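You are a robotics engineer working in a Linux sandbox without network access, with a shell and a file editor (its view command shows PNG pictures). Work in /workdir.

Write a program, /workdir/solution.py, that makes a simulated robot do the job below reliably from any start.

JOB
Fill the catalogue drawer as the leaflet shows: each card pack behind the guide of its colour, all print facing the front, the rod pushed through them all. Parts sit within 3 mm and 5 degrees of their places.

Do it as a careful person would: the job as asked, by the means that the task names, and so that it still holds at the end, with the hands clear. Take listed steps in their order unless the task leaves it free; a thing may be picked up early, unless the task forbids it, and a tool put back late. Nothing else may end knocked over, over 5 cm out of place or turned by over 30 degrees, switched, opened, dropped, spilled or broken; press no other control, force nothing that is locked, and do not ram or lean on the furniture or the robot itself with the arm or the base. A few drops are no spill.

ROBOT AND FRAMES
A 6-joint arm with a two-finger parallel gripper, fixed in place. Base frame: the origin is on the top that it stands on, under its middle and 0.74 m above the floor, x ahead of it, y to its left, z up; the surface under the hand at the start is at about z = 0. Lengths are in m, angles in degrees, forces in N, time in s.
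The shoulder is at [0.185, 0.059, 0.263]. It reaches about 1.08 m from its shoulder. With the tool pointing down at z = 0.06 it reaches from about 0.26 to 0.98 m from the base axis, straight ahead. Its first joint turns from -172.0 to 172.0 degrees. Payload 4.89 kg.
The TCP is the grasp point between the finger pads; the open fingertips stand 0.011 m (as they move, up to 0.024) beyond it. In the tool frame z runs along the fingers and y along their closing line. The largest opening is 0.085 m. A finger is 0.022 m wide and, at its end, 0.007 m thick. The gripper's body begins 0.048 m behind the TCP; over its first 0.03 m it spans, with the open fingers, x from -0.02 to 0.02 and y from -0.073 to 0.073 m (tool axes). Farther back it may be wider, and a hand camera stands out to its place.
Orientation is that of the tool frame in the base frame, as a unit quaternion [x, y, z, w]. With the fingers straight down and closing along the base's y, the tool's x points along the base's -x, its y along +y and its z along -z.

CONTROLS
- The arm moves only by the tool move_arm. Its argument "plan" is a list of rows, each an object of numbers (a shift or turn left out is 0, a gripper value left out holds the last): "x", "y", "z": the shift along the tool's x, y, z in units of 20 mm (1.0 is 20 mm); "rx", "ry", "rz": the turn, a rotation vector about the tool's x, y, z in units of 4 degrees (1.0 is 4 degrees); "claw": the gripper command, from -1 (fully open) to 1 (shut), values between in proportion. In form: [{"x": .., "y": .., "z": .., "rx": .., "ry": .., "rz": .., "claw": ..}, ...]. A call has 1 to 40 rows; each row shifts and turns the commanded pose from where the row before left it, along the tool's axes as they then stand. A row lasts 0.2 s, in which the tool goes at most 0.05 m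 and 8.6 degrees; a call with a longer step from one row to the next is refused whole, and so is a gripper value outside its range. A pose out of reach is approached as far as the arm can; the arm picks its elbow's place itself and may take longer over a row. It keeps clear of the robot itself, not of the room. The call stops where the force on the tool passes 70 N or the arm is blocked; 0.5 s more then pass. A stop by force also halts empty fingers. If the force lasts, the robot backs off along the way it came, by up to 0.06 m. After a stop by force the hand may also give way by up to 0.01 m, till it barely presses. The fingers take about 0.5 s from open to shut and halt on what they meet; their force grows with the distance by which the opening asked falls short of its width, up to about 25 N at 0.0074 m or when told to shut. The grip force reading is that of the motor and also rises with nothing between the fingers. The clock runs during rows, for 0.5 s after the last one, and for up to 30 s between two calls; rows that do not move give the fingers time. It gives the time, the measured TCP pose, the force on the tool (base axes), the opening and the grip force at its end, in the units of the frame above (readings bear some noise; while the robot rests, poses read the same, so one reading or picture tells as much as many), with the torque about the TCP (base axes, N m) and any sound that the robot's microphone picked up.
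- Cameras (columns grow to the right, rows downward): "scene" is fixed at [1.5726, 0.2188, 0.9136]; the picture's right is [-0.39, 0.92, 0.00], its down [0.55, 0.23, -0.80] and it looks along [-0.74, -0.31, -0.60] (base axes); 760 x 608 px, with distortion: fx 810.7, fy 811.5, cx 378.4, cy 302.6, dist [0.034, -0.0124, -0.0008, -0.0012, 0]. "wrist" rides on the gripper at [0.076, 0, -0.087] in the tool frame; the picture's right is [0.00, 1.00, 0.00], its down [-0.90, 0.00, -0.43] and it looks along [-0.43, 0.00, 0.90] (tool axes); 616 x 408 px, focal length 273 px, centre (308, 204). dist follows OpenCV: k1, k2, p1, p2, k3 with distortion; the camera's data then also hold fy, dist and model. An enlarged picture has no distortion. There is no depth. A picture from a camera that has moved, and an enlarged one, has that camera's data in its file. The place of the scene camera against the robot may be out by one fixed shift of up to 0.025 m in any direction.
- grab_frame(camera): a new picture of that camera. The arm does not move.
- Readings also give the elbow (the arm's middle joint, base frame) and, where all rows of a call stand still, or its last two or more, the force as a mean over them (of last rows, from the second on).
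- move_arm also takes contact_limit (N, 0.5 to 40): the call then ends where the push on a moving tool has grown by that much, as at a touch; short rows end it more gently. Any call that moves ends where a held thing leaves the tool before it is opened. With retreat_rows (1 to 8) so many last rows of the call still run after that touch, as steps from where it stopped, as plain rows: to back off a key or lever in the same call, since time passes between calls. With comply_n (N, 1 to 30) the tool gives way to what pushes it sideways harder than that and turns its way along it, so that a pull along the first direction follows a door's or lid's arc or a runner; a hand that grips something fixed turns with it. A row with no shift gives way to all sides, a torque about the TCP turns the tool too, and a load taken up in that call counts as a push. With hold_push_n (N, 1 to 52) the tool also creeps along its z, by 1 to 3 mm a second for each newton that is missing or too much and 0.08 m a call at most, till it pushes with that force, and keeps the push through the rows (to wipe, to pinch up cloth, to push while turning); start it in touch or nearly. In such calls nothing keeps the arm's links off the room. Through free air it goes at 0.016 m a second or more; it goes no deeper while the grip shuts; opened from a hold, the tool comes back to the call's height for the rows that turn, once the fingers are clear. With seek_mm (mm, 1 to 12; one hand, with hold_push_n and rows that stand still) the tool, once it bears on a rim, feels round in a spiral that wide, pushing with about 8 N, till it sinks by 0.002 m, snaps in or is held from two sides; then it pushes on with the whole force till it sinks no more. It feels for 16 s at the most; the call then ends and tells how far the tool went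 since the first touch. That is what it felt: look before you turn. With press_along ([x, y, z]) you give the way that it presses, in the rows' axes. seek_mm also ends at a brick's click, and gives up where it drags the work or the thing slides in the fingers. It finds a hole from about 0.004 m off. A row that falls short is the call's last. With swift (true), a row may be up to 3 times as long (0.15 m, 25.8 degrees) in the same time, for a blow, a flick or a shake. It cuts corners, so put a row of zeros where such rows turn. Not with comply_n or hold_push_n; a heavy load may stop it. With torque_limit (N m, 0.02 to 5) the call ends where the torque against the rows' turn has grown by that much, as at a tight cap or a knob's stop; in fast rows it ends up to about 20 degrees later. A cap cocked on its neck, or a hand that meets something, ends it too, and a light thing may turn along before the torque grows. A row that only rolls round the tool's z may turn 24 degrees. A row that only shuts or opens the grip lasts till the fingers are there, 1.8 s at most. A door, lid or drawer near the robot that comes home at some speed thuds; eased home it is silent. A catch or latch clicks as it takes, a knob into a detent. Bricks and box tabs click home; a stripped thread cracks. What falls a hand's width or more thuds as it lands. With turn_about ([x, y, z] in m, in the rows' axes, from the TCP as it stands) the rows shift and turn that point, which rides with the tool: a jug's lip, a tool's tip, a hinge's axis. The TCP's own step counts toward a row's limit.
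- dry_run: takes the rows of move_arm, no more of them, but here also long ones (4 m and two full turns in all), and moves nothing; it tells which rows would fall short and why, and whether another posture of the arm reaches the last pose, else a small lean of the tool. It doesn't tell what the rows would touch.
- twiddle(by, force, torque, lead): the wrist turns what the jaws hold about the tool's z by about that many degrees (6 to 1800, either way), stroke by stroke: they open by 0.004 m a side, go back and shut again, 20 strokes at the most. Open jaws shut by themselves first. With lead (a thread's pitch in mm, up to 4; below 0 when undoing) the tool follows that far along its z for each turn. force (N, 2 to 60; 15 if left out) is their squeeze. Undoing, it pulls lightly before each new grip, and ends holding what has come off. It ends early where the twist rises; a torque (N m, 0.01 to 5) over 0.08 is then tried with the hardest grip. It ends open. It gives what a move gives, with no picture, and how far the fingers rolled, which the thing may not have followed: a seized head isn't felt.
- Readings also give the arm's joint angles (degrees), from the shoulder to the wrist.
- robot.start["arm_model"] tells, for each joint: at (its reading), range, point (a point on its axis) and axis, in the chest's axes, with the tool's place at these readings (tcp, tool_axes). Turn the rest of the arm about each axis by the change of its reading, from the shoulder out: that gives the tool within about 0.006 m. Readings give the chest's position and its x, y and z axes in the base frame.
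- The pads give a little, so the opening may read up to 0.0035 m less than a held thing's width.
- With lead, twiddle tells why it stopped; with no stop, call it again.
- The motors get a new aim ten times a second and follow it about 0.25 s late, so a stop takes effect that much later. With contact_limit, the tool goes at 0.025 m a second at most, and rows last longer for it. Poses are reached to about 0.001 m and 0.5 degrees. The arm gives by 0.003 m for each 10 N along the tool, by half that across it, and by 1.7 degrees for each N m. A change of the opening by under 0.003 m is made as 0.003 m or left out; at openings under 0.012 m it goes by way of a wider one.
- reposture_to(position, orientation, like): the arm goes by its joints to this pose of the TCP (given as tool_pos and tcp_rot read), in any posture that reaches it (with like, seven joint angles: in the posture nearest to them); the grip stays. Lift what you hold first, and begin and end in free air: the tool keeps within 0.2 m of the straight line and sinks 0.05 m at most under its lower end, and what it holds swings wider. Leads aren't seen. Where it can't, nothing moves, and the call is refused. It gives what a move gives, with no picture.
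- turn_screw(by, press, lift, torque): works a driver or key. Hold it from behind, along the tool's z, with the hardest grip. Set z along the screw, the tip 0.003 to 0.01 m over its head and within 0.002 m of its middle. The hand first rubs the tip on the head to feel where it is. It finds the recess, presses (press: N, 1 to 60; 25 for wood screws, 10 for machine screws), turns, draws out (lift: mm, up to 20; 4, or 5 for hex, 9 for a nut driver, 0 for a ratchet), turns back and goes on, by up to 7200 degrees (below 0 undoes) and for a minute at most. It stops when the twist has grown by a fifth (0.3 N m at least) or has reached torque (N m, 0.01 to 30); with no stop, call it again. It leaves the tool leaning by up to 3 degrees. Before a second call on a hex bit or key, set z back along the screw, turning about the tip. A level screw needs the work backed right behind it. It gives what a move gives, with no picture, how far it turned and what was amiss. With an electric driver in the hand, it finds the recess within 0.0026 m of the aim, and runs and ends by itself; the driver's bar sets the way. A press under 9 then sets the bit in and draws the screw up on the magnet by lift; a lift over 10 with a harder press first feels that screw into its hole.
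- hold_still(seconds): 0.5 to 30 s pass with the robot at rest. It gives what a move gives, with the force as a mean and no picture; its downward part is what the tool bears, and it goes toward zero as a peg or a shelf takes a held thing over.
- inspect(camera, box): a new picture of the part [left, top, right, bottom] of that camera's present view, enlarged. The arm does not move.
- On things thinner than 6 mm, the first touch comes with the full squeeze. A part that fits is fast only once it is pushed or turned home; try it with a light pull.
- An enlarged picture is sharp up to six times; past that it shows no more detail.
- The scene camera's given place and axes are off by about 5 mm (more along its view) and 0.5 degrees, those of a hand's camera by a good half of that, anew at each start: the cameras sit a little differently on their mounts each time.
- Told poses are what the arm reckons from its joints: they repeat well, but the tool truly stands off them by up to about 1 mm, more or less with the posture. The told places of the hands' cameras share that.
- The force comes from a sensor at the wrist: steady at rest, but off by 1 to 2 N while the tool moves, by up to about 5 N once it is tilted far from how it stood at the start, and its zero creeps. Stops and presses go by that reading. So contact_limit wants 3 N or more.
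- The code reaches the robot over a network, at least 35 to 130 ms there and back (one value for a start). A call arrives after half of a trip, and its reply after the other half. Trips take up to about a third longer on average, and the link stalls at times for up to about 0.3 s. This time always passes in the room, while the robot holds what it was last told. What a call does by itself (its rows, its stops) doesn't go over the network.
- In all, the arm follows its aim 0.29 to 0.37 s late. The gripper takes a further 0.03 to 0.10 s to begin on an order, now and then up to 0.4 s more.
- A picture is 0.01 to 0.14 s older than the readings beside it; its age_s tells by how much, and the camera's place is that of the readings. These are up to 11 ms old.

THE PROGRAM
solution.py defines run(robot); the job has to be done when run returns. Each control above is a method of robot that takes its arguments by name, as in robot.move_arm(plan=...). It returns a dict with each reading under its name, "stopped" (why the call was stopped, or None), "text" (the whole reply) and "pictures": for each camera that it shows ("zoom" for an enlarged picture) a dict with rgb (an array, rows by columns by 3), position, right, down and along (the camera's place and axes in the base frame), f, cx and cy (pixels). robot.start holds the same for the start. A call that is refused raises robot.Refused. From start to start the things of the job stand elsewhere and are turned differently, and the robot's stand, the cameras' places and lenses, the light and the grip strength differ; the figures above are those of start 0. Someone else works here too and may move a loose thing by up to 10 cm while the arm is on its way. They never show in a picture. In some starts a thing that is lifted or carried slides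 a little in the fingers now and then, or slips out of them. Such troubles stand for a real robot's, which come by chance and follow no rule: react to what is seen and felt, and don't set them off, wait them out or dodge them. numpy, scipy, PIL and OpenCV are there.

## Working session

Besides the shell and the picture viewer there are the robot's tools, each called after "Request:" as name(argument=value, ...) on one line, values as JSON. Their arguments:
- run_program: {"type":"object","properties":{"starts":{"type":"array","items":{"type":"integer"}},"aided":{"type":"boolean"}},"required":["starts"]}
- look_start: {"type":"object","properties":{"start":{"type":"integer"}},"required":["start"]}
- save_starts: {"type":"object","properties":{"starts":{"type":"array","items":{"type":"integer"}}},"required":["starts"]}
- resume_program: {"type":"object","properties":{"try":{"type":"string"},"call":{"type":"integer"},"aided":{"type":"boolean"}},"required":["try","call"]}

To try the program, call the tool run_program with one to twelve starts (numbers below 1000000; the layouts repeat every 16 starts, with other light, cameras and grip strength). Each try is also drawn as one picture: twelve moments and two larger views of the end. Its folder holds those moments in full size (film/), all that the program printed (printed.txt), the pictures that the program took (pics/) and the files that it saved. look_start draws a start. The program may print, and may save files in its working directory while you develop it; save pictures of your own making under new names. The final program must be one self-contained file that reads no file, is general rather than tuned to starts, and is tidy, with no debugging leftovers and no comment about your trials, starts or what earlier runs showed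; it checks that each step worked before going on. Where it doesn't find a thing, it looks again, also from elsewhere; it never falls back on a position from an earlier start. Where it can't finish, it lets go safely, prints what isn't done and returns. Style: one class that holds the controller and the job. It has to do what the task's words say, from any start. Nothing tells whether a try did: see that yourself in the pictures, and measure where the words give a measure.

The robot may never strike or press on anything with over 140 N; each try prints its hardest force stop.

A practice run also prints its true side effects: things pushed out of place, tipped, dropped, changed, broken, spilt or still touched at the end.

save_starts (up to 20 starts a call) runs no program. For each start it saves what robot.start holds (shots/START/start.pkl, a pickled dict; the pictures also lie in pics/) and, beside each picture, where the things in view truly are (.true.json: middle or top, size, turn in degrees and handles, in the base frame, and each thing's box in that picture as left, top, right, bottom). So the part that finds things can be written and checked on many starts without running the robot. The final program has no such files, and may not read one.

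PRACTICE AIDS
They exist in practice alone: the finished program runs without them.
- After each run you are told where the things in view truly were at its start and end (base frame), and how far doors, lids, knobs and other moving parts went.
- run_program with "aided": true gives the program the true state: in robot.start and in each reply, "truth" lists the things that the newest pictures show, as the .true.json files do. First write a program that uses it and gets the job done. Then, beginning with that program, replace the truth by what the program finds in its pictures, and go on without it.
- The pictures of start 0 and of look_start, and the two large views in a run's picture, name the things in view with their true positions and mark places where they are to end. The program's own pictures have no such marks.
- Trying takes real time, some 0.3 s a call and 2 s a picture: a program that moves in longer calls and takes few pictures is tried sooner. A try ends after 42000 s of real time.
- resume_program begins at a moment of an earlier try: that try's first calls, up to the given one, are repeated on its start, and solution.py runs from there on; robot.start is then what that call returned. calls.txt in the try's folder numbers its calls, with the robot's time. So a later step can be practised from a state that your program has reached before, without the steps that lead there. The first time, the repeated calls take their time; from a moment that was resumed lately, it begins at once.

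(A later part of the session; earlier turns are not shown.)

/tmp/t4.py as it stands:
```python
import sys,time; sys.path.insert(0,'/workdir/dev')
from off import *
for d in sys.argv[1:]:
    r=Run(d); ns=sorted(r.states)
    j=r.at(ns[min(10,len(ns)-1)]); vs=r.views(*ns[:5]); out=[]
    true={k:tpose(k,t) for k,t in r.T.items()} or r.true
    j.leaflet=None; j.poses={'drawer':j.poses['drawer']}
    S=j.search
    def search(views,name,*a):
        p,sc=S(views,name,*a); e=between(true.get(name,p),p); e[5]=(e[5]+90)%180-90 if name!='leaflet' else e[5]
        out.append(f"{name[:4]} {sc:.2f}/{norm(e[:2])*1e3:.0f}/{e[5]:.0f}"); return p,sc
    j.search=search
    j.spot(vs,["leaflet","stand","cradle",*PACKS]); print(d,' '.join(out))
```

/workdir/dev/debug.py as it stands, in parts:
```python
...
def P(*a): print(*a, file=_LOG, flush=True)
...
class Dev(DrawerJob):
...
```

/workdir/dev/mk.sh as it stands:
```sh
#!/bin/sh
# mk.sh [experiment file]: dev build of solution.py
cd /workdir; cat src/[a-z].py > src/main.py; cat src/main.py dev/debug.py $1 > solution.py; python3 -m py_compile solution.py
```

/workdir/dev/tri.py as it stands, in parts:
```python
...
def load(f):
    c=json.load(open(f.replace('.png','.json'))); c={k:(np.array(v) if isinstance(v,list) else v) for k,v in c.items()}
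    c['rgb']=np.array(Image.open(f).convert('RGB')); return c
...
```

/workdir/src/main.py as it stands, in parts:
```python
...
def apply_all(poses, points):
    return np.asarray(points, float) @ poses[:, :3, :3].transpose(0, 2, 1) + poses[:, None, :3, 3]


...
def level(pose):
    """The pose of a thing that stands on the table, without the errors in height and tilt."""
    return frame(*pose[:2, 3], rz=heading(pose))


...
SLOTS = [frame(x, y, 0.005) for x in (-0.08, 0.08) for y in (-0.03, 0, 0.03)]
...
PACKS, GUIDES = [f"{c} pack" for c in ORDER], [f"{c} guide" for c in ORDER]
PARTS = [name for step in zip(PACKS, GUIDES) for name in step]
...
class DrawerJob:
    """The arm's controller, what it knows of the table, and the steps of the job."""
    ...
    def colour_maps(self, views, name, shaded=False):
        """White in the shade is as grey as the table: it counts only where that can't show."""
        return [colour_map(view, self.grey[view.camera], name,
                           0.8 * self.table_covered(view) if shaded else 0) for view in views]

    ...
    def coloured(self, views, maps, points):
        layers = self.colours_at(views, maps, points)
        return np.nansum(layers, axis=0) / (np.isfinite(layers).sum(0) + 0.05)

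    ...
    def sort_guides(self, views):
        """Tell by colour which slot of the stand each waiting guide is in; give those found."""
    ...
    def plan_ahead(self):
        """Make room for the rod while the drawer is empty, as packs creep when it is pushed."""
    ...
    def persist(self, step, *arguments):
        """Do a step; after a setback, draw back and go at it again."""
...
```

View /tmp/k.png

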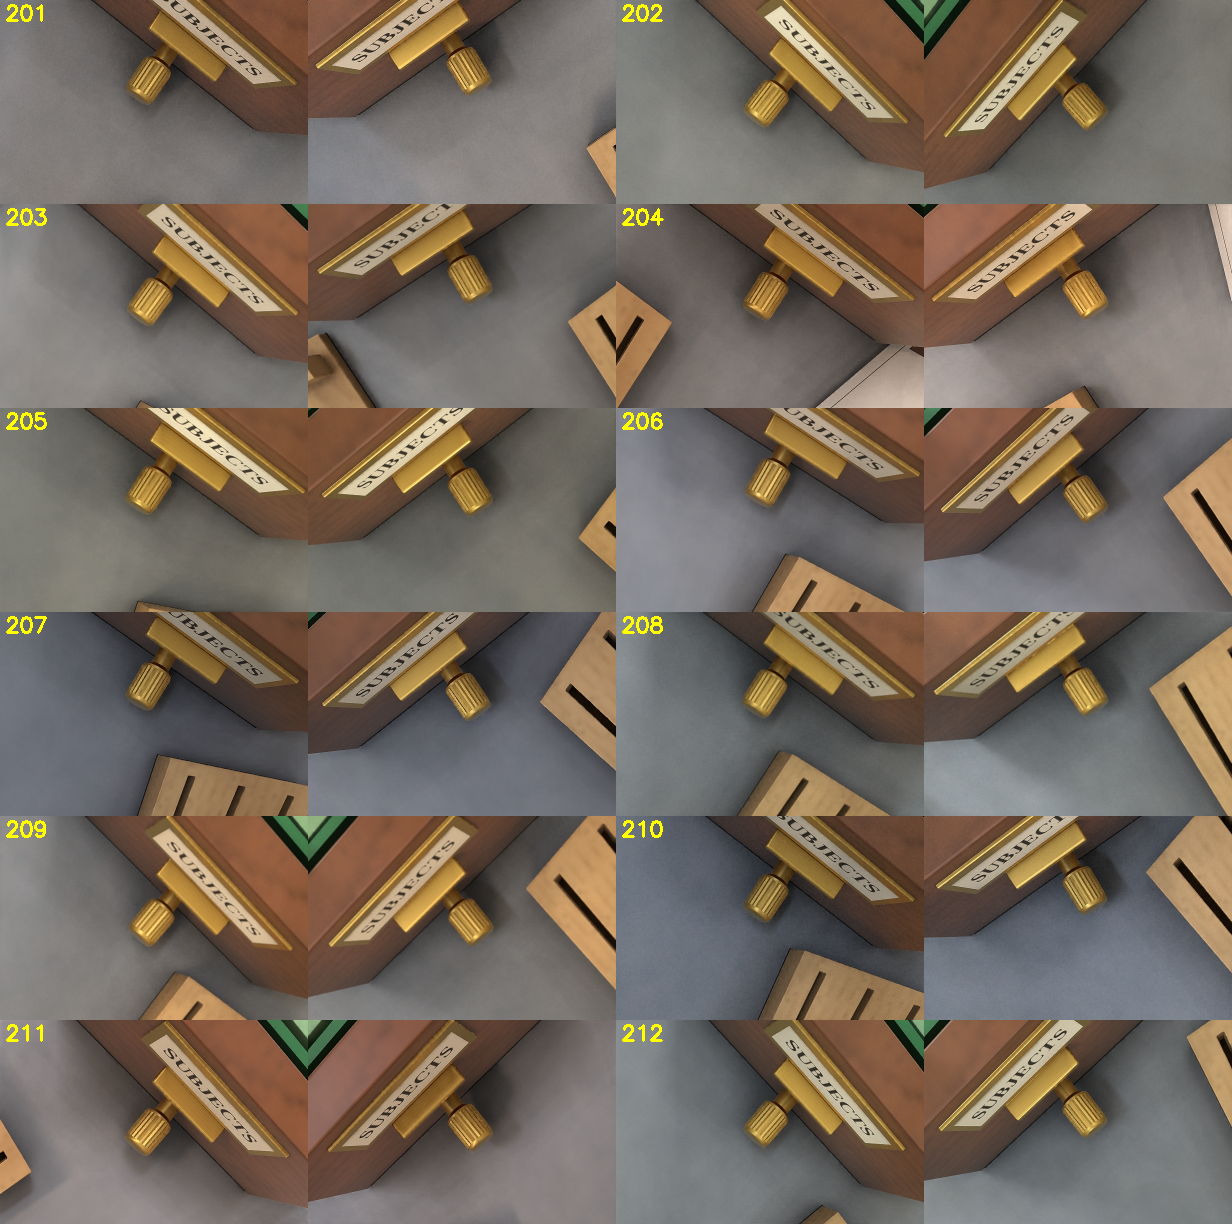

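```bash
cd /workdir && python3 - <<'E'
import glob,json,cv2,numpy as np
r='runs/070_start203'
ps=sorted(glob.glob(r+'/pics/*.png'),key=lambda p:int(p.split('/')[-1].split('_')[0]))
print(json.load(open(ps[40][:-3]+'json')).keys())
sel=[p for p in ps if 115<=int(p.split('/')[-1].split('_')[0])<=200]
print(len(sel))
T=[]
for p in sel[:42]:
    t=cv2.resize(cv2.imread(p),(246,163),interpolation=cv2.INTER_AREA); cv2.putText(t,p.split('/')[-1][:3],(4,16),0,.55,(0,255,255),2); T.append(t)
while len(T)%6: T.append(0*T[0])
cv2.imwrite('/tmp/m.png',np.vstack([np.hstack(T[i:i+6]) for i in range(0,len(T),6)]))
E
```

```text
dict_keys(['position', 'right', 'down', 'along', 'f', 'cx', 'cy', 'age_s'])
33
```

View /tmp/m.png

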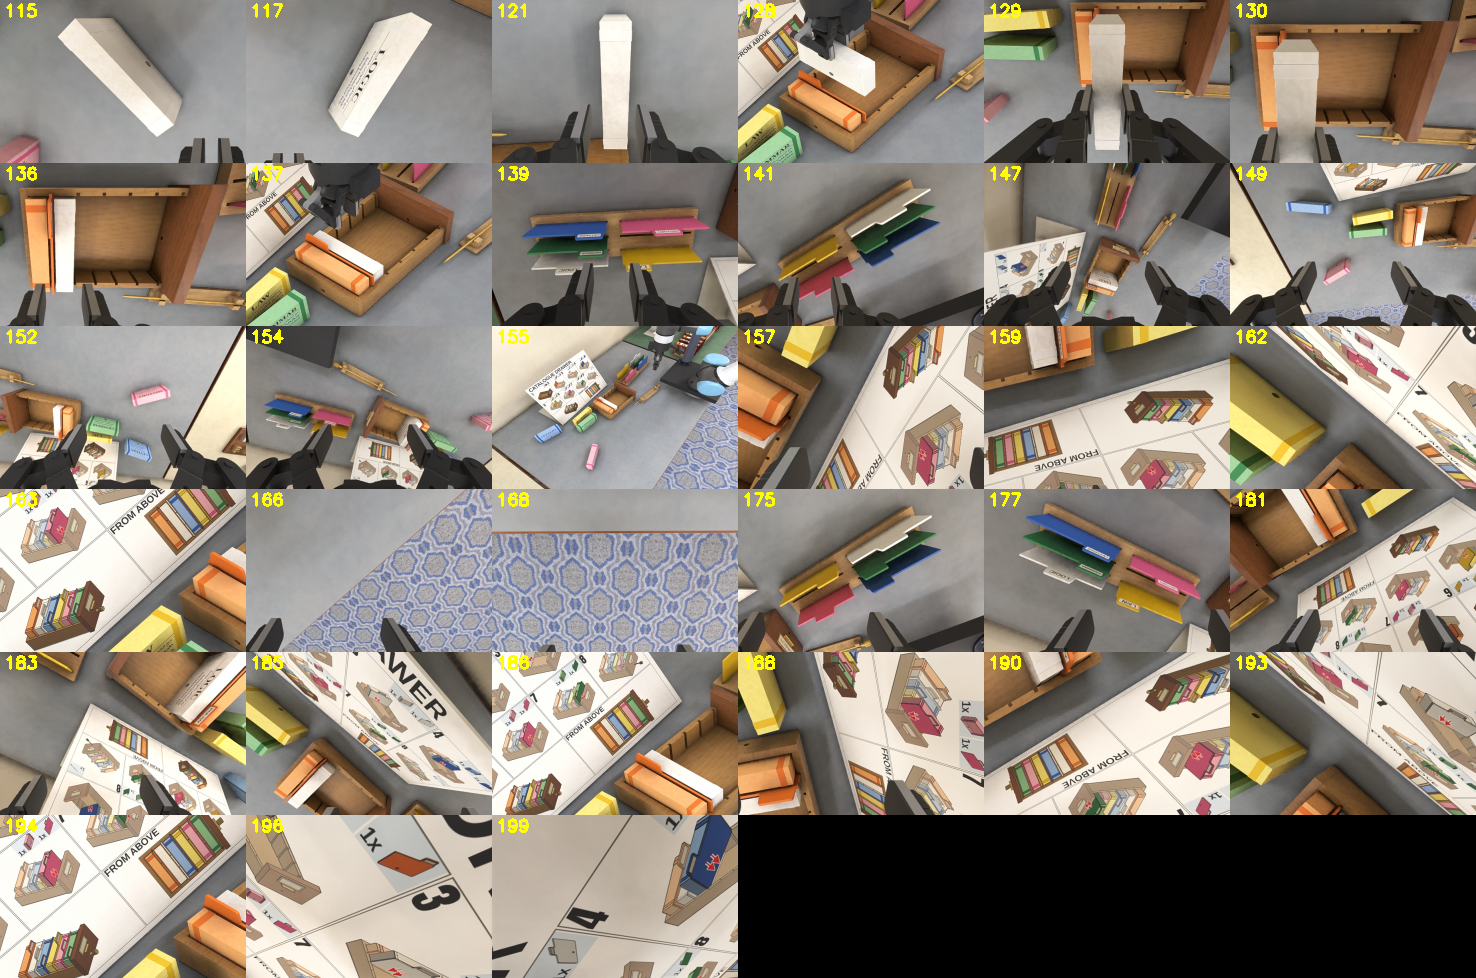

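```bash
cd /workdir && cat > dev/x19.py <<'E'
def _sg(s, views):
    names = [name for name in GUIDES if name not in s.seated]
    slots = level(s.poses["stand"]) @ np.array(SLOTS)
    band = [(x, 0, z) for x in np.linspace(-0.06, 0.06, 13) for z in (0.06, 0.066, 0.072)]
    scores = np.array([s.coloured(views, s.colour_maps(views, name), apply_all(slots, band)).mean(1) for name in names])
    P('SORT', [v.n for v in views], names, '\n', scores)
    return DrawerJob.sort_guides(s, views)
Dev.sort_guides = _sg
def experiment(job):
    job.persist(job.get_bearings); job.plan_ahead()
    for name in PARTS[:4]: job.persist(job.file_part, name)
E
sh dev/mk.sh dev/x19.py; cat dev/off.py
```

```text
import sys,os,glob,json,pickle,numpy as np,cv2,importlib.util
os.system('cd /workdir; cat src/[a-z].py > src/main.py')
sys.path[:0]=['/workdir/src','/workdir/dev']
from main import *
import main
from PIL import Image
from truth import layout
np.set_printoptions(suppress=True,linewidth=220,precision=2)
NAMES = {"catalogue drawer": "drawer", "brass drawer rod": "rod", "rod cradle": "cradle", "slotted stand": "stand", "leaflet": "leaflet"}
for _c in ORDER: NAMES[_c + " card pack"] = _c + " pack"; NAMES[_c + " guide board"] = _c + " guide"
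def MM(v): return np.round(np.asarray(v) * [1e3, 1e3, 1e3, 1, 1, 1], 2)
def tpose(name,t):
    p=frame(*t['centre'],rz=t['yaw'])
    if name=='leaflet': p=p@frame(y=-0.021)
    if name=='leaflet' or name in('drawer','stand','cradle') or ('pack' in name and t['centre'][2]<0.04): p[2,3]=0; return p
    return p@frame(z=-SHAPES[name].bounds.mean(0)[2])
_LF=json.load(open('/workdir/dev/leaflets.json'))
def true_poses(s): return {NAMES[n]:tpose(NAMES[n],t) for n,t in {**({'leaflet':_LF[str(s%16)]} if str(s%16) in _LF else {}),**layout(s)}.items() if n in NAMES}
def pic(f):
    c=json.load(open(f[:-4]+'.json')); c['rgb']=np.array(Image.open(f).convert('RGB')); return c
class Run:
    def __init__(s,d):
        s.d=d=glob.glob(f'/workdir/runs/{d}')[0]; s.start=int(d.split('start')[-1].split('_')[0])
        s.states={st['n']:st for st in pickle.load(open(d+'/states.pkl','rb'))}
        s.job=j=DrawerJob.__new__(DrawerJob); j.random=np.random.default_rng(0); j.pace=.045; j.stopped=None
        s.at(min(s.states))
        j.lenses={c:j.as_view(c,pic(sorted(glob.glob(f'{d}/pics/*_{c}.png'))[0])) for c in('wrist','scene')}
        s.true=true_poses(s.start)
    def at(s,n):
        for k,v in s.states[n].items():
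            if k not in('n','camera','T'): setattr(s.job,k,v.copy() if hasattr(v,'copy') else v)
        s.T=s.states[n]['T']; return s.job
    def file(s,n):
        fs=sorted(glob.glob(f'{s.d}/pics/*.png'),key=lambda f:int(os.path.basename(f).split('_')[0]))
        return fs[len(fs)-len(s.states)+sorted(s.states).index(n)]
    def view(s,n):
        j=s.job; keep=j.tool,j.opening; st=s.states[n]; j.tool,j.opening=st['tool'],st['opening']
        p=pic(s.file(n)); v=j.as_view(st['camera'],p); v.raw=p['rgb']; v.n=n; j.tool,j.opening=keep
        if st['camera']=='wrist': j.camera_in_tool=inv(st['tool'])@v.told
        return v
    def views(s,*ns): return [s.view(n) for n in ns]
def overlay(j,v,items=()):
    im=np.ascontiguousarray(v.raw.copy())
    for name,pose in items:
        a,b=j.visible_edges(v,name,pose)
        for p in project(v,apply(inv(j.eye(v))@pose,a)): cv2.circle(im,tuple(int(x) for x in np.round(p*16)),14,(0,255,255),-1,cv2.LINE_AA,4)
    return im
def show(ims,cols=2,out='/tmp/o.png',scale=1):
    h=max(i.shape[0] for i in ims);w=max(i.shape[1] for i in ims);rows=-(-len(ims)//cols)
    W=np.zeros((h*rows,w*cols,3),np.uint8)
    for k,i in enumerate(ims): W[k//cols*h:k//cols*h+i.shape[0],k%cols*w:k%cols*w+i.shape[1]]=i
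    if scale!=1: W=cv2.resize(W,None,fx=scale,fy=scale,interpolation=cv2.INTER_AREA)
    Image.fromarray(W).save(out)
```

Request:
run_program(starts=[203], aided=true)

```text
start 203: the program ran to its end; ended at 489 s after 238 calls; force stops 0; side effects: none; picture: runs/071_start203/film.png
truly, at the start (base frame, m): catalogue drawer middle [0.436, -0.365, 0.044], turned -179.0 degrees; green card pack middle [0.661, -0.366, 0.038], turned 175.0 degrees; green guide board middle [0.031, -0.438, 0.053], turned -177.0 degrees; pink card pack middle [0.811, -0.204, 0.038], turned -154.0 degrees; pink guide board middle [0.189, -0.399, 0.053], turned -177.0 degrees; yellow card pack middle [0.641, -0.413, 0.038], turned -180.0 degrees; yellow guide board middle [0.193, -0.459, 0.053], turned -177.0 degrees; blue card pack middle [0.831, -0.478, 0.038], turned 165.0 degrees; blue guide board middle [0.03, -0.408, 0.053], turned -177.0 degrees; white card pack middle [0.553, -0.175, 0.038], turned 82.0 degrees; white guide board middle [0.033, -0.468, 0.053], turned -177.0 degrees; orange card pack middle [0.849, -0.335, 0.038], turned 32.0 degrees; orange guide board middle [0.191, -0.429, 0.053], turned -177.0 degrees; brass drawer rod middle [0.269, -0.227, 0.022], turned 173.0 degrees; slotted stand middle [0.111, -0.433, 0.011], turned -177.0 degrees; rod cradle middle [0.249, -0.224, 0.013], turned 173.0 degrees
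truly, at the end (base frame, m): catalogue drawer middle [0.391, -0.398, 0.044], turned -174.0 degrees; green card pack middle [0.661, -0.366, 0.038], turned 175.0 degrees; green guide board middle [0.031, -0.438, 0.053], turned -177.0 degrees; pink card pack middle [0.811, -0.204, 0.038], turned -154.0 degrees; pink guide board middle [0.189, -0.399, 0.053], turned -177.0 degrees; yellow card pack middle [0.641, -0.413, 0.038], turned -180.0 degrees; yellow guide board middle [0.193, -0.459, 0.053], turned -177.0 degrees; blue card pack middle [0.831, -0.478, 0.038], turned 165.0 degrees; blue guide board middle [0.03, -0.408, 0.053], turned -177.0 degrees; white card pack middle [0.45, -0.392, 0.044], turned -84.0 degrees; white guide board middle [0.435, -0.394, 0.054], turned -84.0 degrees; orange card pack middle [0.483, -0.389, 0.044], turned -84.0 degrees; orange guide board middle [0.466, -0.391, 0.054], turned -84.0 degrees; brass drawer rod middle [0.269, -0.227, 0.022], turned 173.0 degrees; leaflet middle [0.535, -0.581, 0.133], turned -178.0 degrees; rod cradle middle [0.249, -0.224, 0.013], turned 173.0 degrees
Left for later: there is no room for the rod in front of the drawer.
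Trying again: the white guide is in the fingers' way.
Trying again: the white guide is in the fingers' way.
Trying again: the white guide isn't to be seen.
```

```bash
cd /workdir && grep -v '^  #' runs/071_start203/log.txt | cut -c1-190 | awk '/plan_ahead/{f=1} f' | grep -v "^measure.* \(blue\|yellow\|pink\|green\|orange\) " | head -120
```

```text
> plan_ahead [] (after call 20)
> locate_guides [] (after call 20)
SORT [22, 24] ['orange guide', 'white guide', 'blue guide', 'yellow guide', 'pink guide', 'green guide'] 
 [[0.   0.77 0.   0.   0.   0.  ]
 [0.   0.   0.   0.   0.   0.1 ]
 [0.   0.   0.   0.55 0.   0.  ]
 [0.   0.   0.87 0.   0.   0.  ]
 [0.81 0.   0.   0.   0.   0.  ]
 [0.   0.   0.   0.   0.59 0.  ]]
measure0 stand pics [22, 24] match 0.24 moved [-0.48  0.07 -0.   -0.01  0.02  0.03] ERR [-8.7  4.5 -0. ] yaw -3.5 tilt 0 cpu 0.0
measure stand pics [22, 24] match 0.72 moved [-9.51  4.36  0.16  0.18 -0.07  3.52] ERR [0.3 0.1 0.2] yaw 0.0 tilt 0 cpu 0.1
measure stand pics [22, 24] match 0.73 moved [-9.6   4.5  -0.07  0.64 -0.15  3.52] ERR [ 0.4  0.1 -0.1] yaw 0.0 tilt 0 cpu 0.1
SORT [22, 24] ['orange guide', 'white guide', 'blue guide', 'yellow guide', 'pink guide', 'green guide'] 
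 [[0.   0.87 0.   0.   0.   0.  ]
 [0.   0.   0.   0.   0.   0.08]
 [0.   0.   0.   0.61 0.   0.  ]
 [0.   0.   0.98 0.   0.   0.  ]
 [0.9  0.   0.   0.   0.   0.  ]
 [0.   0.   0.   0.   0.95 0.  ]]
> locate_rod [] (after call 24)
measure0 cradle pics [26, 28] match 0.55 moved [-0.57  0.03 -0.24  0.01  0.01 -0.52] ERR [ 0.5  1.  -0.2] yaw -179.3 tilt 0 cpu 0.0
measure cradle pics [26, 28] match 0.83 moved [-1.53  0.11 -0.07  0.03  0.   -1.48] ERR [-0.4  1.2 -0.1] yaw 179.8 tilt 0 cpu 0.2
measure0 rod pics [26, 28] match 0.38 moved [-0.62 -0.2  -0.4   0.    0.28 -0.06] ERR [-40.9   6.6   0.1] yaw 179.7 tilt 15 cpu 0.0
measure rod pics [26, 28] match 0.36 moved [-3.47 -0.29 -0.54  0.    0.09  0.09] ERR [-43.7   6.9  -0. ] yaw 179.9 tilt 15 cpu 0.1
measure rod pics [26, 28] match 0.79 moved [ 0.19  1.03  0.47 -0.    0.4  -0.19] ERR [-0.9  0.7  1. ] yaw -0.4 tilt 15 cpu 0.1
< locate_rod True
> clear_way [] (after call 28)
> locate_drawer [] (after call 28)
measure0 drawer pics [30, 32] match 0.83 moved [-0.11 -0.23 -0.21 -0.07  0.03  0.01] ERR [ 0.1  0.7 -0.2] yaw 0.4 tilt 0 cpu 0.0
measure drawer pics [30, 32] match 0.83 moved [-0.11 -0.23 -0.21 -0.07  0.03  0.01] ERR [ 0.1  0.7 -0.2] yaw 0.4 tilt 0 cpu 0.5
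measure drawer pics [30, 32] match 0.83 moved [16.89 -0.23 -0.2  -0.07  0.03  0.01] ERR [ 0.1  0.7 -0.2] yaw 0.4 tilt 0 cpu 0.4
measure drawer pics [30, 32] match 0.53 moved [ 0.88 -0.23 -0.36 -0.07 -0.04 -0.01] ERR [33.1  1.5 -0.4] yaw 0.4 tilt 0 cpu 0.4
measure drawer pics [30, 32] match 0.83 moved [-17.11  -0.23  -0.21  -0.07   0.03   0.01] ERR [ 0.1  0.7 -0.2] yaw 0.4 tilt 0 cpu 0.5
> turn_drawer [-5] (after call 32)
> locate_drawer [] (after call 39)
measure0 drawer pics [41, 43] match 0.03 moved [ 0.26  0.13  0.03  0.   -0.    0.06] ERR [45.1 44.1  0. ] yaw -9.5 tilt 0 cpu 0.0
measure drawer pics [41, 43] match 0.04 moved [-1.39  7.2   0.1   0.    0.01  3.85] ERR [46.3 37.   0.1] yaw -5.7 tilt 0 cpu 0.4
measure drawer pics [41, 43] match 0.35 moved [-5.17 35.24 -0.23  0.03  0.    9.57] ERR [65.3  7.7 -0.2] yaw -0.0 tilt 0 cpu 0.4
measure drawer pics [41, 43] match 0.05 moved [ 1.34 -0.29 -0.01 -0.   -0.03  2.68] ERR [78.  42.5 -0. ] yaw -6.9 tilt 0 cpu 0.4
measure drawer pics [41, 43] match 0.07 moved [  1.16  -5.72   0.03   0.     0.01 -11.35] ERR [27.6 51.1  0. ] yaw -20.9 tilt 0 cpu 0.5
measure drawer pics [41, 43] match 0.84 moved [42.86 46.4   0.14  0.27  0.07  9.54] ERR [-0.4  0.8  0.1] yaw -0.0 tilt 0 cpu 0.4
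measure drawer pics [41, 43] match 0.83 moved [59.85 46.4   0.14  0.26  0.07  9.54] ERR [-0.4  0.8  0.1] yaw -0.0 tilt 0 cpu 0.5
measure drawer pics [41, 43] match 0.34 moved [11.83 35.41 -0.03  0.19 -0.02  9.57] ERR [65.3  7.7 -0. ] yaw -0.0 tilt 0 cpu 0.5
measure drawer pics [41, 43] match 0.84 moved [25.86 46.4   0.14  0.27  0.06  9.54] ERR [-0.4  0.8  0.1] yaw -0.0 tilt 0 cpu 0.4
! clear_way: RuntimeError('there is no room for the rod in front of the drawer')
> file_part ['orange pack'] (after call 44)
> locate_pack ['orange pack'] (after call 44)
ink orange pack [[nan, 0.53], [0.01, nan]]
facing orange pack ERR [ 0.1  0.6 -0.5] yaw -0.3 tilt 0
> take_part ['orange pack'] (after call 48)
GRASP orange pack [ 0.  0. 63.] tilt 0.0 dir 1.0
> pick ['orange pack'] (after call 48)
CLOSE orange pack [ 0.  0. 63.] along [ 0. -0. -1.] dir 1.0
measure0 drawer pics [57, 59] match 0.88 moved [ 0.26 -0.15 -0.01 -0.02 -0.01  0.01] ERR [-0.6  0.7 -0. ] yaw -0.0 tilt 0 cpu 0.0
measure drawer pics [57, 59] match 0.88 moved [ 0.26 -0.15 -0.01 -0.01 -0.01  0.  ] ERR [-0.6  0.7 -0. ] yaw -0.0 tilt 0 cpu 0.3
HOLD orange pack tool in part [  0.78   0.53 -85.37   0.27   0.27  -0.02] vs seat [ -1.64   0.01 121.46  -0.2   -0.15  -0.31]
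> lower_pack [] (after call 59)
    feel True vs seat [ 0.58  0.11  1.16 -0.11 -0.08  0.18]
> release [] (after call 60)
SITS orange pack True [ 0.49 -0.42  0.1  -0.62  0.06  0.08]
  back ink [nan, 0.05]
> file_part ['orange guide'] (after call 65)
> locate_guide ['orange guide'] (after call 65)
> take_part ['orange guide'] (after call 65)
GRASP orange guide [42.5  0.  80. ] tilt 0.0 dir 1.0
> pick ['orange guide'] (after call 65)
CLOSE orange guide [42.5  0.  80. ] along [ 0. -0. -1.] dir 1.0
measure0 drawer pics [74, 76] match 0.86 moved [ 0.17  0.03 -0.07 -0.02 -0.02  0.  ] ERR [-0.7  0.7 -0.1] yaw -0.0 tilt 0 cpu 0.0
measure drawer pics [74, 76] match 0.86 moved [ 0.17  0.03 -0.07 -0.02 -0.02 -0.  ] ERR [-0.7  0.7 -0.1] yaw -0.0 tilt 0 cpu 0.3
HOLD orange guide tool in part [  43.9     0.01 -103.05   -0.07    0.24   -0.25] vs seat [ -1.99   1.06 120.27  -0.     0.15  -0.3 ]
> lower_guide [] (after call 76)
    feel True vs seat [-0.34 -0.01 51.67 -0.    0.15  0.11]
measure0 drawer pics [78, 80] match 0.86 moved [ 0.03  0.03 -0.19 -0.05 -0.01 -0.01] ERR [-0.8  0.6 -0.2] yaw -0.0 tilt 0 cpu 0.0
measure drawer pics [78, 80] match 0.86 moved [ 0.03  0.03 -0.19 -0.05 -0.01 -0.  ] ERR [-0.8  0.6 -0.2] yaw -0.0 tilt 0 cpu 0.3
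HOLD orange guide tool in part [  44.68    0.1  -102.91    0.01   -0.05   -0.14] vs seat [-0.65 -0.1  51.7  -0.08 -0.18  0.23]
> enter_grooves [np.float64(0.0005268014510836428)] (after call 80)
    feel True vs seat [ 0.61 -0.53 48.6  -0.08 -0.18  0.23]
HOLD orange guide tool in part [  44.33    0.05 -103.18   -0.12   -0.09   -0.26] vs seat [ 0.61  0.1  40.5   0.3   0.17 -0.06]
< enter_grooves True
    feel True vs seat [ 0.9  -0.13  1.03 -0.12 -0.05 -0.06]
> release [] (after call 85)
SITS orange guide True [ 0.44 -0.07  1.2  -0.21 -0.3   0.08]
  back ink [nan, 0.03]
> file_part ['white pack'] (after call 90)
> locate_pack ['white pack'] (after call 90)
measure0 white pack pics [92, 94] match 0.51 moved [ 0.12 -0.55  0.13  0.    0.01 -1.24] ERR [ 0.4  4.7 -0.4] yaw -179.9 tilt 0 cpu 0.0
measure white pack pics [92, 94] match 0.94 moved [ 4.89 -0.62  0.15  0.01  0.03 -1.21] ERR [-0.2 -0.  -0.4] yaw -179.8 tilt 0 cpu 0.2
ink white pack [[0.01, nan], [nan, 0.37]]
facing white pack ERR [-0.2 -0.  -0.4] yaw 0.2 tilt 0
> take_part ['white pack'] (after call 94)
GRASP white pack [ 0.  0. 63.] tilt 0.0 dir 1.0
> pick ['white pack'] (after call 94)
measure0 white pack pics [97] match 0.89 moved [ 0.3  -0.22  0.09 -0.   -0.01  0.02] ERR [ 0.1  0.3 -0.3] yaw 0.2 tilt 0 cpu 0.0
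measure white pack pics [97] match 0.89 moved [ 0.32 -0.23  0.07 -0.   -0.01  0.02] ERR [ 0.1  0.3 -0.3] yaw 0.2 tilt 0 cpu 0.1
CLOSE white pack [ 0.  0. 63.] along [ 0. -0. -1.] dir 1.0
measure0 drawer pics [103, 105] match 0.86 moved [-0.23 -0.05  0.03 -0.02  0.    0.01] ERR [-0.6  0.7  0. ] yaw -0.0 tilt 0 cpu 0.0
measure drawer pics [103, 105] match 0.86 moved [-0.23 -0.05  0.03 -0.02  0.    0.01] ERR [-0.6  0.7  0. ] yaw -0.0 tilt 0 cpu 0.3
measure0 white pack pics [103, 104] match 0.76 moved [-0.42 -0.11  0.73 -0.24  0.11 -0.21] ERR [ 0.1 -0.1  0.1] yaw -0.2 tilt 0 cpu 0.0
measure white pack pics [103, 104] match 0.76 moved [-0.42 -0.1   0.76 -0.25  0.11 -0.22] ERR [ 0.1 -0.1  0.1] yaw -0.2 tilt 0 cpu 0.1
measure white pack pics [103, 104] match 0.57 moved [-0.15  0.59  1.    0.35 -0.01 -0.21] ERR [-1.4 -0.4  0.4] yaw -0.2 tilt 0 cpu 0.1
measure white pack pics [103, 104] match 0.55 moved [-0.29 -0.28  1.13 -0.5   0.07 -0.13] ERR [ 1.8 -0.   0.5] yaw -0.2 tilt 0 cpu 0.1
HOLD white pack tool in part [  0.23   0.24 -86.02   0.23   0.11  -0.24] vs seat [ -0.01  -1.26 120.05  -0.32  -0.15  -0.21]
> lower_pack [] (after call 105)
    feel True vs seat [ 0.1  -0.57 16.35 -0.32 -0.15 -0.29]
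> release [] (after call 106)
measure0 white pack pics [110, 111] match 0.92 moved [ 0.08 -1.01  0.36 -0.61 -0.03  0.07] ERR [-0.5  0.8  0.4] yaw 0.0 tilt 0 cpu 0.0
measure white pack pics [110, 111] match 0.93 moved [ 0.18 -0.98  0.3  -0.56 -0.08  0.1 ] ERR [-0.5  0.8  0.3] yaw 0.1 tilt 0 cpu 0.1
SITS white pack True [ 0.06 -0.61  0.36 -0.61 -0.03  0.07]
  back ink [nan, nan]
> file_part ['white guide'] (after call 111)
> locate_guides [] (after call 111)
SORT [113, 115] ['white guide', 'blue guide', 'yellow guide', 'pink guide', 'green guide'] 
 [[0.   0.   0.   0.   0.   0.06]
 [0.   0.   0.   0.7  0.   0.  ]
 [0.   0.13 0.95 0.   0.   0.  ]
 [0.92 0.   0.   0.   0.   0.  ]
 [0.   0.   0.   0.   0.97 0.  ]]
measure0 stand pics [113, 115] match 0.73 moved [-0.29 -0.25 -0.25  0.1  -0.02 -0.01] ERR [ 0.6  0.2 -0.2] yaw 0.0 tilt 0 cpu 0.0
measure stand pics [113, 115] match 0.74 moved [-0.37 -0.27 -0.13  0.08 -0.03 -0.  ] ERR [ 0.7  0.2 -0.1] yaw 0.0 tilt 0 cpu 0.1
SORT [113, 115] ['white guide', 'blue guide', 'yellow guide', 'pink guide', 'green guide'] 
```

```bash
cd /workdir && grep -A12 '> turn_drawer' runs/071_start203/log.txt | cut -c1-170; grep -v '^  #' runs/071_start203/log.txt | cut -c1-170 | awk '/SORT \[113/{f=1} f' | grep -v "^measure.* \(blue\|yellow\|pink\|green\|orange\) " | awk '!/^measure/ || $0 ~ /match (0.[7-9]|1)/' | head -60
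```

```text
> turn_drawer [-5] (after call 32)
  #33 t=63 move 1  p=[ 477.3 -413.5  218.3] w=0.0 F=[0.0, 0.6, 0.2] M=[-0.1, 0.0, -0.04]   
  #34 t=68 move 20  p=[ 336.8 -461.2  144. ] w=0.0 F=[0.1, -0.1, 0.2] M=[0.04, 0.01, 0.0]   
  #35 t=71 move 8 {'contact_limit': 4} p=[ 337.  -461.2   93.4] w=0.0 F=[-0.3, 0.2, 0.5] M=[-0.04, -0.06, 0.01]   
  #36 t=74 move 11 {'contact_limit': 25} p=[ 329.  -434.7   93.6] w=0.0 F=[0.1, -0.2, 0.3] M=[0.03, 0.01, 0.01]   
  #37 t=75 move 2  p=[ 328.3 -441.9   94.3] w=0.0 F=[-0.1, 0.6, 0.2] M=[-0.09, -0.01, -0.04]   
  #38 t=77 move 5  p=[ 328.4 -441.7  118.3] w=0.0 F=[-0.1, 0.1, -0.1] M=[-0.01, -0.01, -0.02]   
  #39 t=79 move 5  p=[ 328.4 -441.5  183.7] w=0.0 F=[-0.3, -0.1, 0.0] M=[0.01, -0.05, -0.01]   
> locate_drawer [] (after call 39)
  #40 t=84 move 23  p=[ 449.5 -395.3  216.9] w=0.0 F=[-0.5, -0.1, 0.5] M=[0.0, -0.06, 0.0]   
  #42 t=90 move 22  p=[ 444.6 -314.2  217. ] w=0.0 F=[-0.3, -0.2, 0.2] M=[0.02, -0.05, -0.02]   
measure0 drawer pics [41, 43] match 0.03 moved [ 0.26  0.13  0.03  0.   -0.    0.06] ERR [45.1 44.1  0. ] yaw -9.5 tilt 0 cpu 0.0
measure drawer pics [41, 43] match 0.04 moved [-1.39  7.2   0.1   0.    0.01  3.85] ERR [46.3 37.   0.1] yaw -5.7 tilt 0 cpu 0.4
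SORT [113, 115] ['white guide', 'blue guide', 'yellow guide', 'pink guide', 'green guide'] 
 [[0.   0.   0.   0.   0.   0.06]
 [0.   0.   0.   0.7  0.   0.  ]
 [0.   0.13 0.95 0.   0.   0.  ]
 [0.92 0.   0.   0.   0.   0.  ]
 [0.   0.   0.   0.   0.97 0.  ]]
measure0 stand pics [113, 115] match 0.73 moved [-0.29 -0.25 -0.25  0.1  -0.02 -0.01] ERR [ 0.6  0.2 -0.2] yaw 0.0 tilt 0 cpu 0.0
measure stand pics [113, 115] match 0.74 moved [-0.37 -0.27 -0.13  0.08 -0.03 -0.  ] ERR [ 0.7  0.2 -0.1] yaw 0.0 tilt 0 cpu 0.1
SORT [113, 115] ['white guide', 'blue guide', 'yellow guide', 'pink guide', 'green guide'] 
 [[0.   0.   0.   0.   0.   0.1 ]
 [0.   0.   0.   0.7  0.   0.  ]
 [0.   0.1  0.95 0.   0.   0.  ]
 [0.91 0.   0.   0.   0.   0.  ]
 [0.   0.   0.   0.   0.97 0.  ]]
> locate_fallen ['white guide'] (after call 115)
> survey [] (after call 116)
search_fallen white guide n 5 ERR [512.6 -34.4   9.3] yaw -70.9 tilt 0 cpu 3.3
search_fallen white guide n 5 ERR [501.9 -43.5   4. ] yaw 61.4 tilt 0 cpu 1.0
> fit_fallen ['white guide'] (after call 134)
measure white guide pics [129, 131, 133, 134] match 0.73 moved [19.85  3.8  40.46  5.82 17.04  2.87] ERR [450.5 -53.9  17.9] yaw 88.8 tilt 0 cpu 0.3
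measure white guide pics [129, 131, 133, 134] match 0.73 moved [-0.04 -0.21 -0.12 -0.07  0.1  -0.15] ERR [450.6 -54.1  17.8] yaw 89.0 tilt 0 cpu 0.1
measure white guide pics [129, 131, 133, 134] match 0.73 moved [ 0.06  0.15 -0.08  0.06 -0.08 -0.1 ] ERR [450.6 -54.   17.8] yaw -91.1 tilt 0 cpu 0.1
ink white guide [[0.0, 0.0, nan, 0.01], [nan, nan, nan, nan]]
facing white guide ERR [470.7 -53.4  18.1] yaw -90.4 tilt 0
< fit_fallen True
> take_part ['white guide'] (after call 134)
> lay_at_edge ['white guide'] (after call 134)
> locate_table_edge [] (after call 134)
measure table pics [136, 138] match 0.95 moved [ 0.   30.28  0.    0.    0.   -0.07]  cpu 0.0
measure table pics [136, 138] match 0.95 moved [-0.   10.29  0.    0.    0.   -0.07]  cpu 0.0
measure table pics [136, 138] match 0.95 moved [ 0.   -9.71  0.    0.    0.   -0.07]  cpu 0.0
measure table pics [136, 138] match 0.90 moved [ -0.   -32.24   0.     0.     0.    -0.03]  cpu 0.0
GRASP white guide [ 0.  0. 80.] tilt 0.0 dir 1.0
CLOSE white guide [-31.78 -14.35  38.  ] along [ 0.34 -0.94 -0.  ] dir 1.0
! lay_at_edge: RuntimeError("the white guide is in the fingers' way")
! take_part: RuntimeError("the white guide is in the fingers' way")
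! file_part: RuntimeError("the white guide is in the fingers' way")
> file_part ['white guide'] (after call 142)
> locate_guides [] (after call 142)
SORT [144, 146] ['white guide', 'blue guide', 'yellow guide', 'pink guide', 'green guide'] 
 [[0.   0.   0.   0.   0.   0.23]
 [0.   0.   0.   0.86 0.   0.  ]
 [0.   0.05 0.98 0.   0.   0.  ]
 [0.96 0.   0.   0.   0.   0.  ]
 [0.   0.   0.   0.   0.97 0.  ]]
measure0 stand pics [144, 146] match 0.85 moved [-0.09  0.06  0.22  0.18 -0.09  0.01] ERR [0.7 0.2 0.2] yaw 0.0 tilt 0 cpu 0.0
measure stand pics [144, 146] match 0.85 moved [-0.1  -0.07  0.25  0.14 -0.12 -0.06] ERR [0.8 0.3 0.2] yaw -0.0 tilt 0 cpu 0.1
SORT [144, 146] ['white guide', 'blue guide', 'yellow guide', 'pink guide', 'green guide'] 
 [[0.   0.   0.   0.   0.   0.21]
 [0.   0.   0.   0.86 0.   0.  ]
 [0.   0.06 0.98 0.   0.   0.  ]
 [0.96 0.   0.   0.   0.   0.  ]
 [0.   0.   0.   0.   0.97 0.  ]]
measure0 white guide pics [144, 146] match 0.91 moved [ 0.14 -0.33  0.94  0.19  0.09  0.11] ERR [0.2 0.4 0.9] yaw 0.1 tilt 0 cpu 0.0
measure white guide pics [144, 146] match 0.91 moved [ 0.18 -0.36  0.94  0.16  0.09  0.12] ERR [0.1 0.5 0.9] yaw 0.1 tilt 0 cpu 0.1
measure white guide pics [144, 146] match 0.92 moved [-0.15  0.36  0.94 -0.17 -0.1   0.11] ERR [0.2 0.5 0.9] yaw -179.9 tilt 0 cpu 0.1
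> locate_fallen ['white guide'] (after call 146)
search_fallen white guide n 5 ERR [507.2 -40.4   2.8] yaw 81.7 tilt 0 cpu 0.8
search_fallen white guide n 5 ERR [500.5 -44.1   4.1] yaw 38.7 tilt 0 cpu 1.0
> fit_fallen ['white guide'] (after call 161)
```

View /workdir/runs/071_start203/film.png

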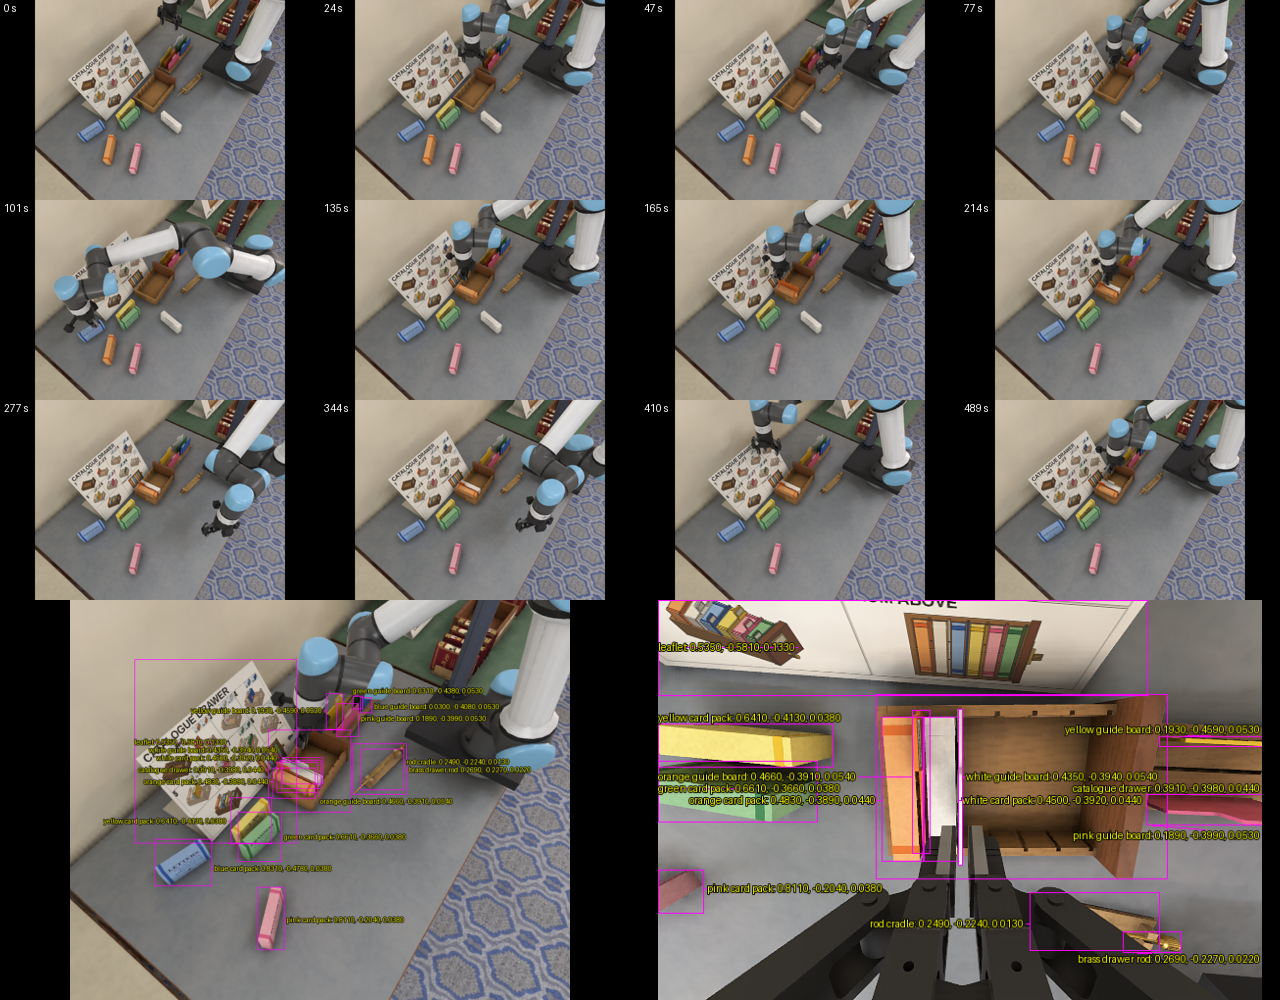

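```bash
cd /workdir && cat dev/turns.py; cat dev/t4.py | head -40; cat dev/mover.py | head -60; nproc
```

```text
import glob,re,pickle,numpy as np,sys
sys.path.insert(0,'/workdir/dev')
from off import *
for g in sys.argv[1:]:
  for d in sorted(glob.glob('/workdir/runs/'+g)):
    S=pickle.load(open(d+'/states.pkl','rb')); D=[s['poses']['drawer'] for s in S if 'drawer' in s['poses'] and s['n']>22]
    t=re.findall(r'turn_drawer \[(.*?)\]',open(d+'/log.txt').read())
    if len(D)>50 and t: print(d[-11:],int(d.split('start')[1])%16,t,MM(between(D[0],D[-1]))[[0,1,5]])
import sys,time; sys.path.insert(0,'/workdir/dev')
from off import *
r=Run('007_start0'); j=r.at(16); j.pace=.045
for s in range(16):
    T=true_poses(s); j.leaflet=T.pop('leaflet'); j.table=frame(*j.leaflet[:2,3]+[0,.01],rz=180); j.poses=T; out=[]; t=time.time(); j.held=None; j.drawer_pushed=np.eye(4)
    j.seated=PARTS; late=j.turn_for_rod(); j.seated=[]; turn=j.turn_for_rod()
    side=-np.sign(turn); touch = frame(y=side * 0.088) @ pinch(FRONT_FACE - 0.008, FRONT_TOP - 0.018, turn=-90)
    arc=np.array([T['drawer']@frame(y=side*.007)@touch]+[T["drawer"] @ PIVOT @ frame(rz=a) @ inv(PIVOT) @ touch for a in np.linspace(0, turn, 5)])
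    gap=j.clearance(arc,['drawer'],0).min()
    T['drawer']=T['drawer']@PIVOT@frame(rz=turn)@inv(PIVOT)
    for c in ORDER:
        for n in (c+' pack',c+' guide'):
            try:
                g=j.choose_grasp(n); tip=apply(g,(0,0,FINGERTIP)); tl=np.degrees(np.arcsin(g[0,2]))
                if 'pack' in n and abs(tip[0])>.001 or abs(tl)>1: out.append(f"{n[:2]}{n.split()[1][0]} {tip[0]*1e3:.0f}/{tl:.0f}")
            except (RuntimeError,TypeError): out.append(n.upper()+' NONE')
            j.poses[n]=j.poses['drawer']@SEATS[n]
    print(s,late,turn,round(gap*1e3),reachable(*arc),out,round(time.time()-t,1))
import sys,pickle,glob,numpy as np
for d in sorted(glob.glob('/workdir/runs/'+sys.argv[1])):
    if not glob.glob(d+'/states.pkl'): continue
    S=pickle.load(open(d+'/states.pkl','rb')); last={}; touched=set(); out=[]
    for st in S:
        touched.add(st['held'])
        for n,t in st['T'].items():
            if n in last and n not in touched and np.linalg.norm(np.subtract(t['centre'],last[n]))>.004: out.append((st['n'],n,np.round(np.subtract(t['centre'],last[n])*1e3).tolist()))
            last[n]=t['centre']
    if out: print(d[14:],out)
2
```

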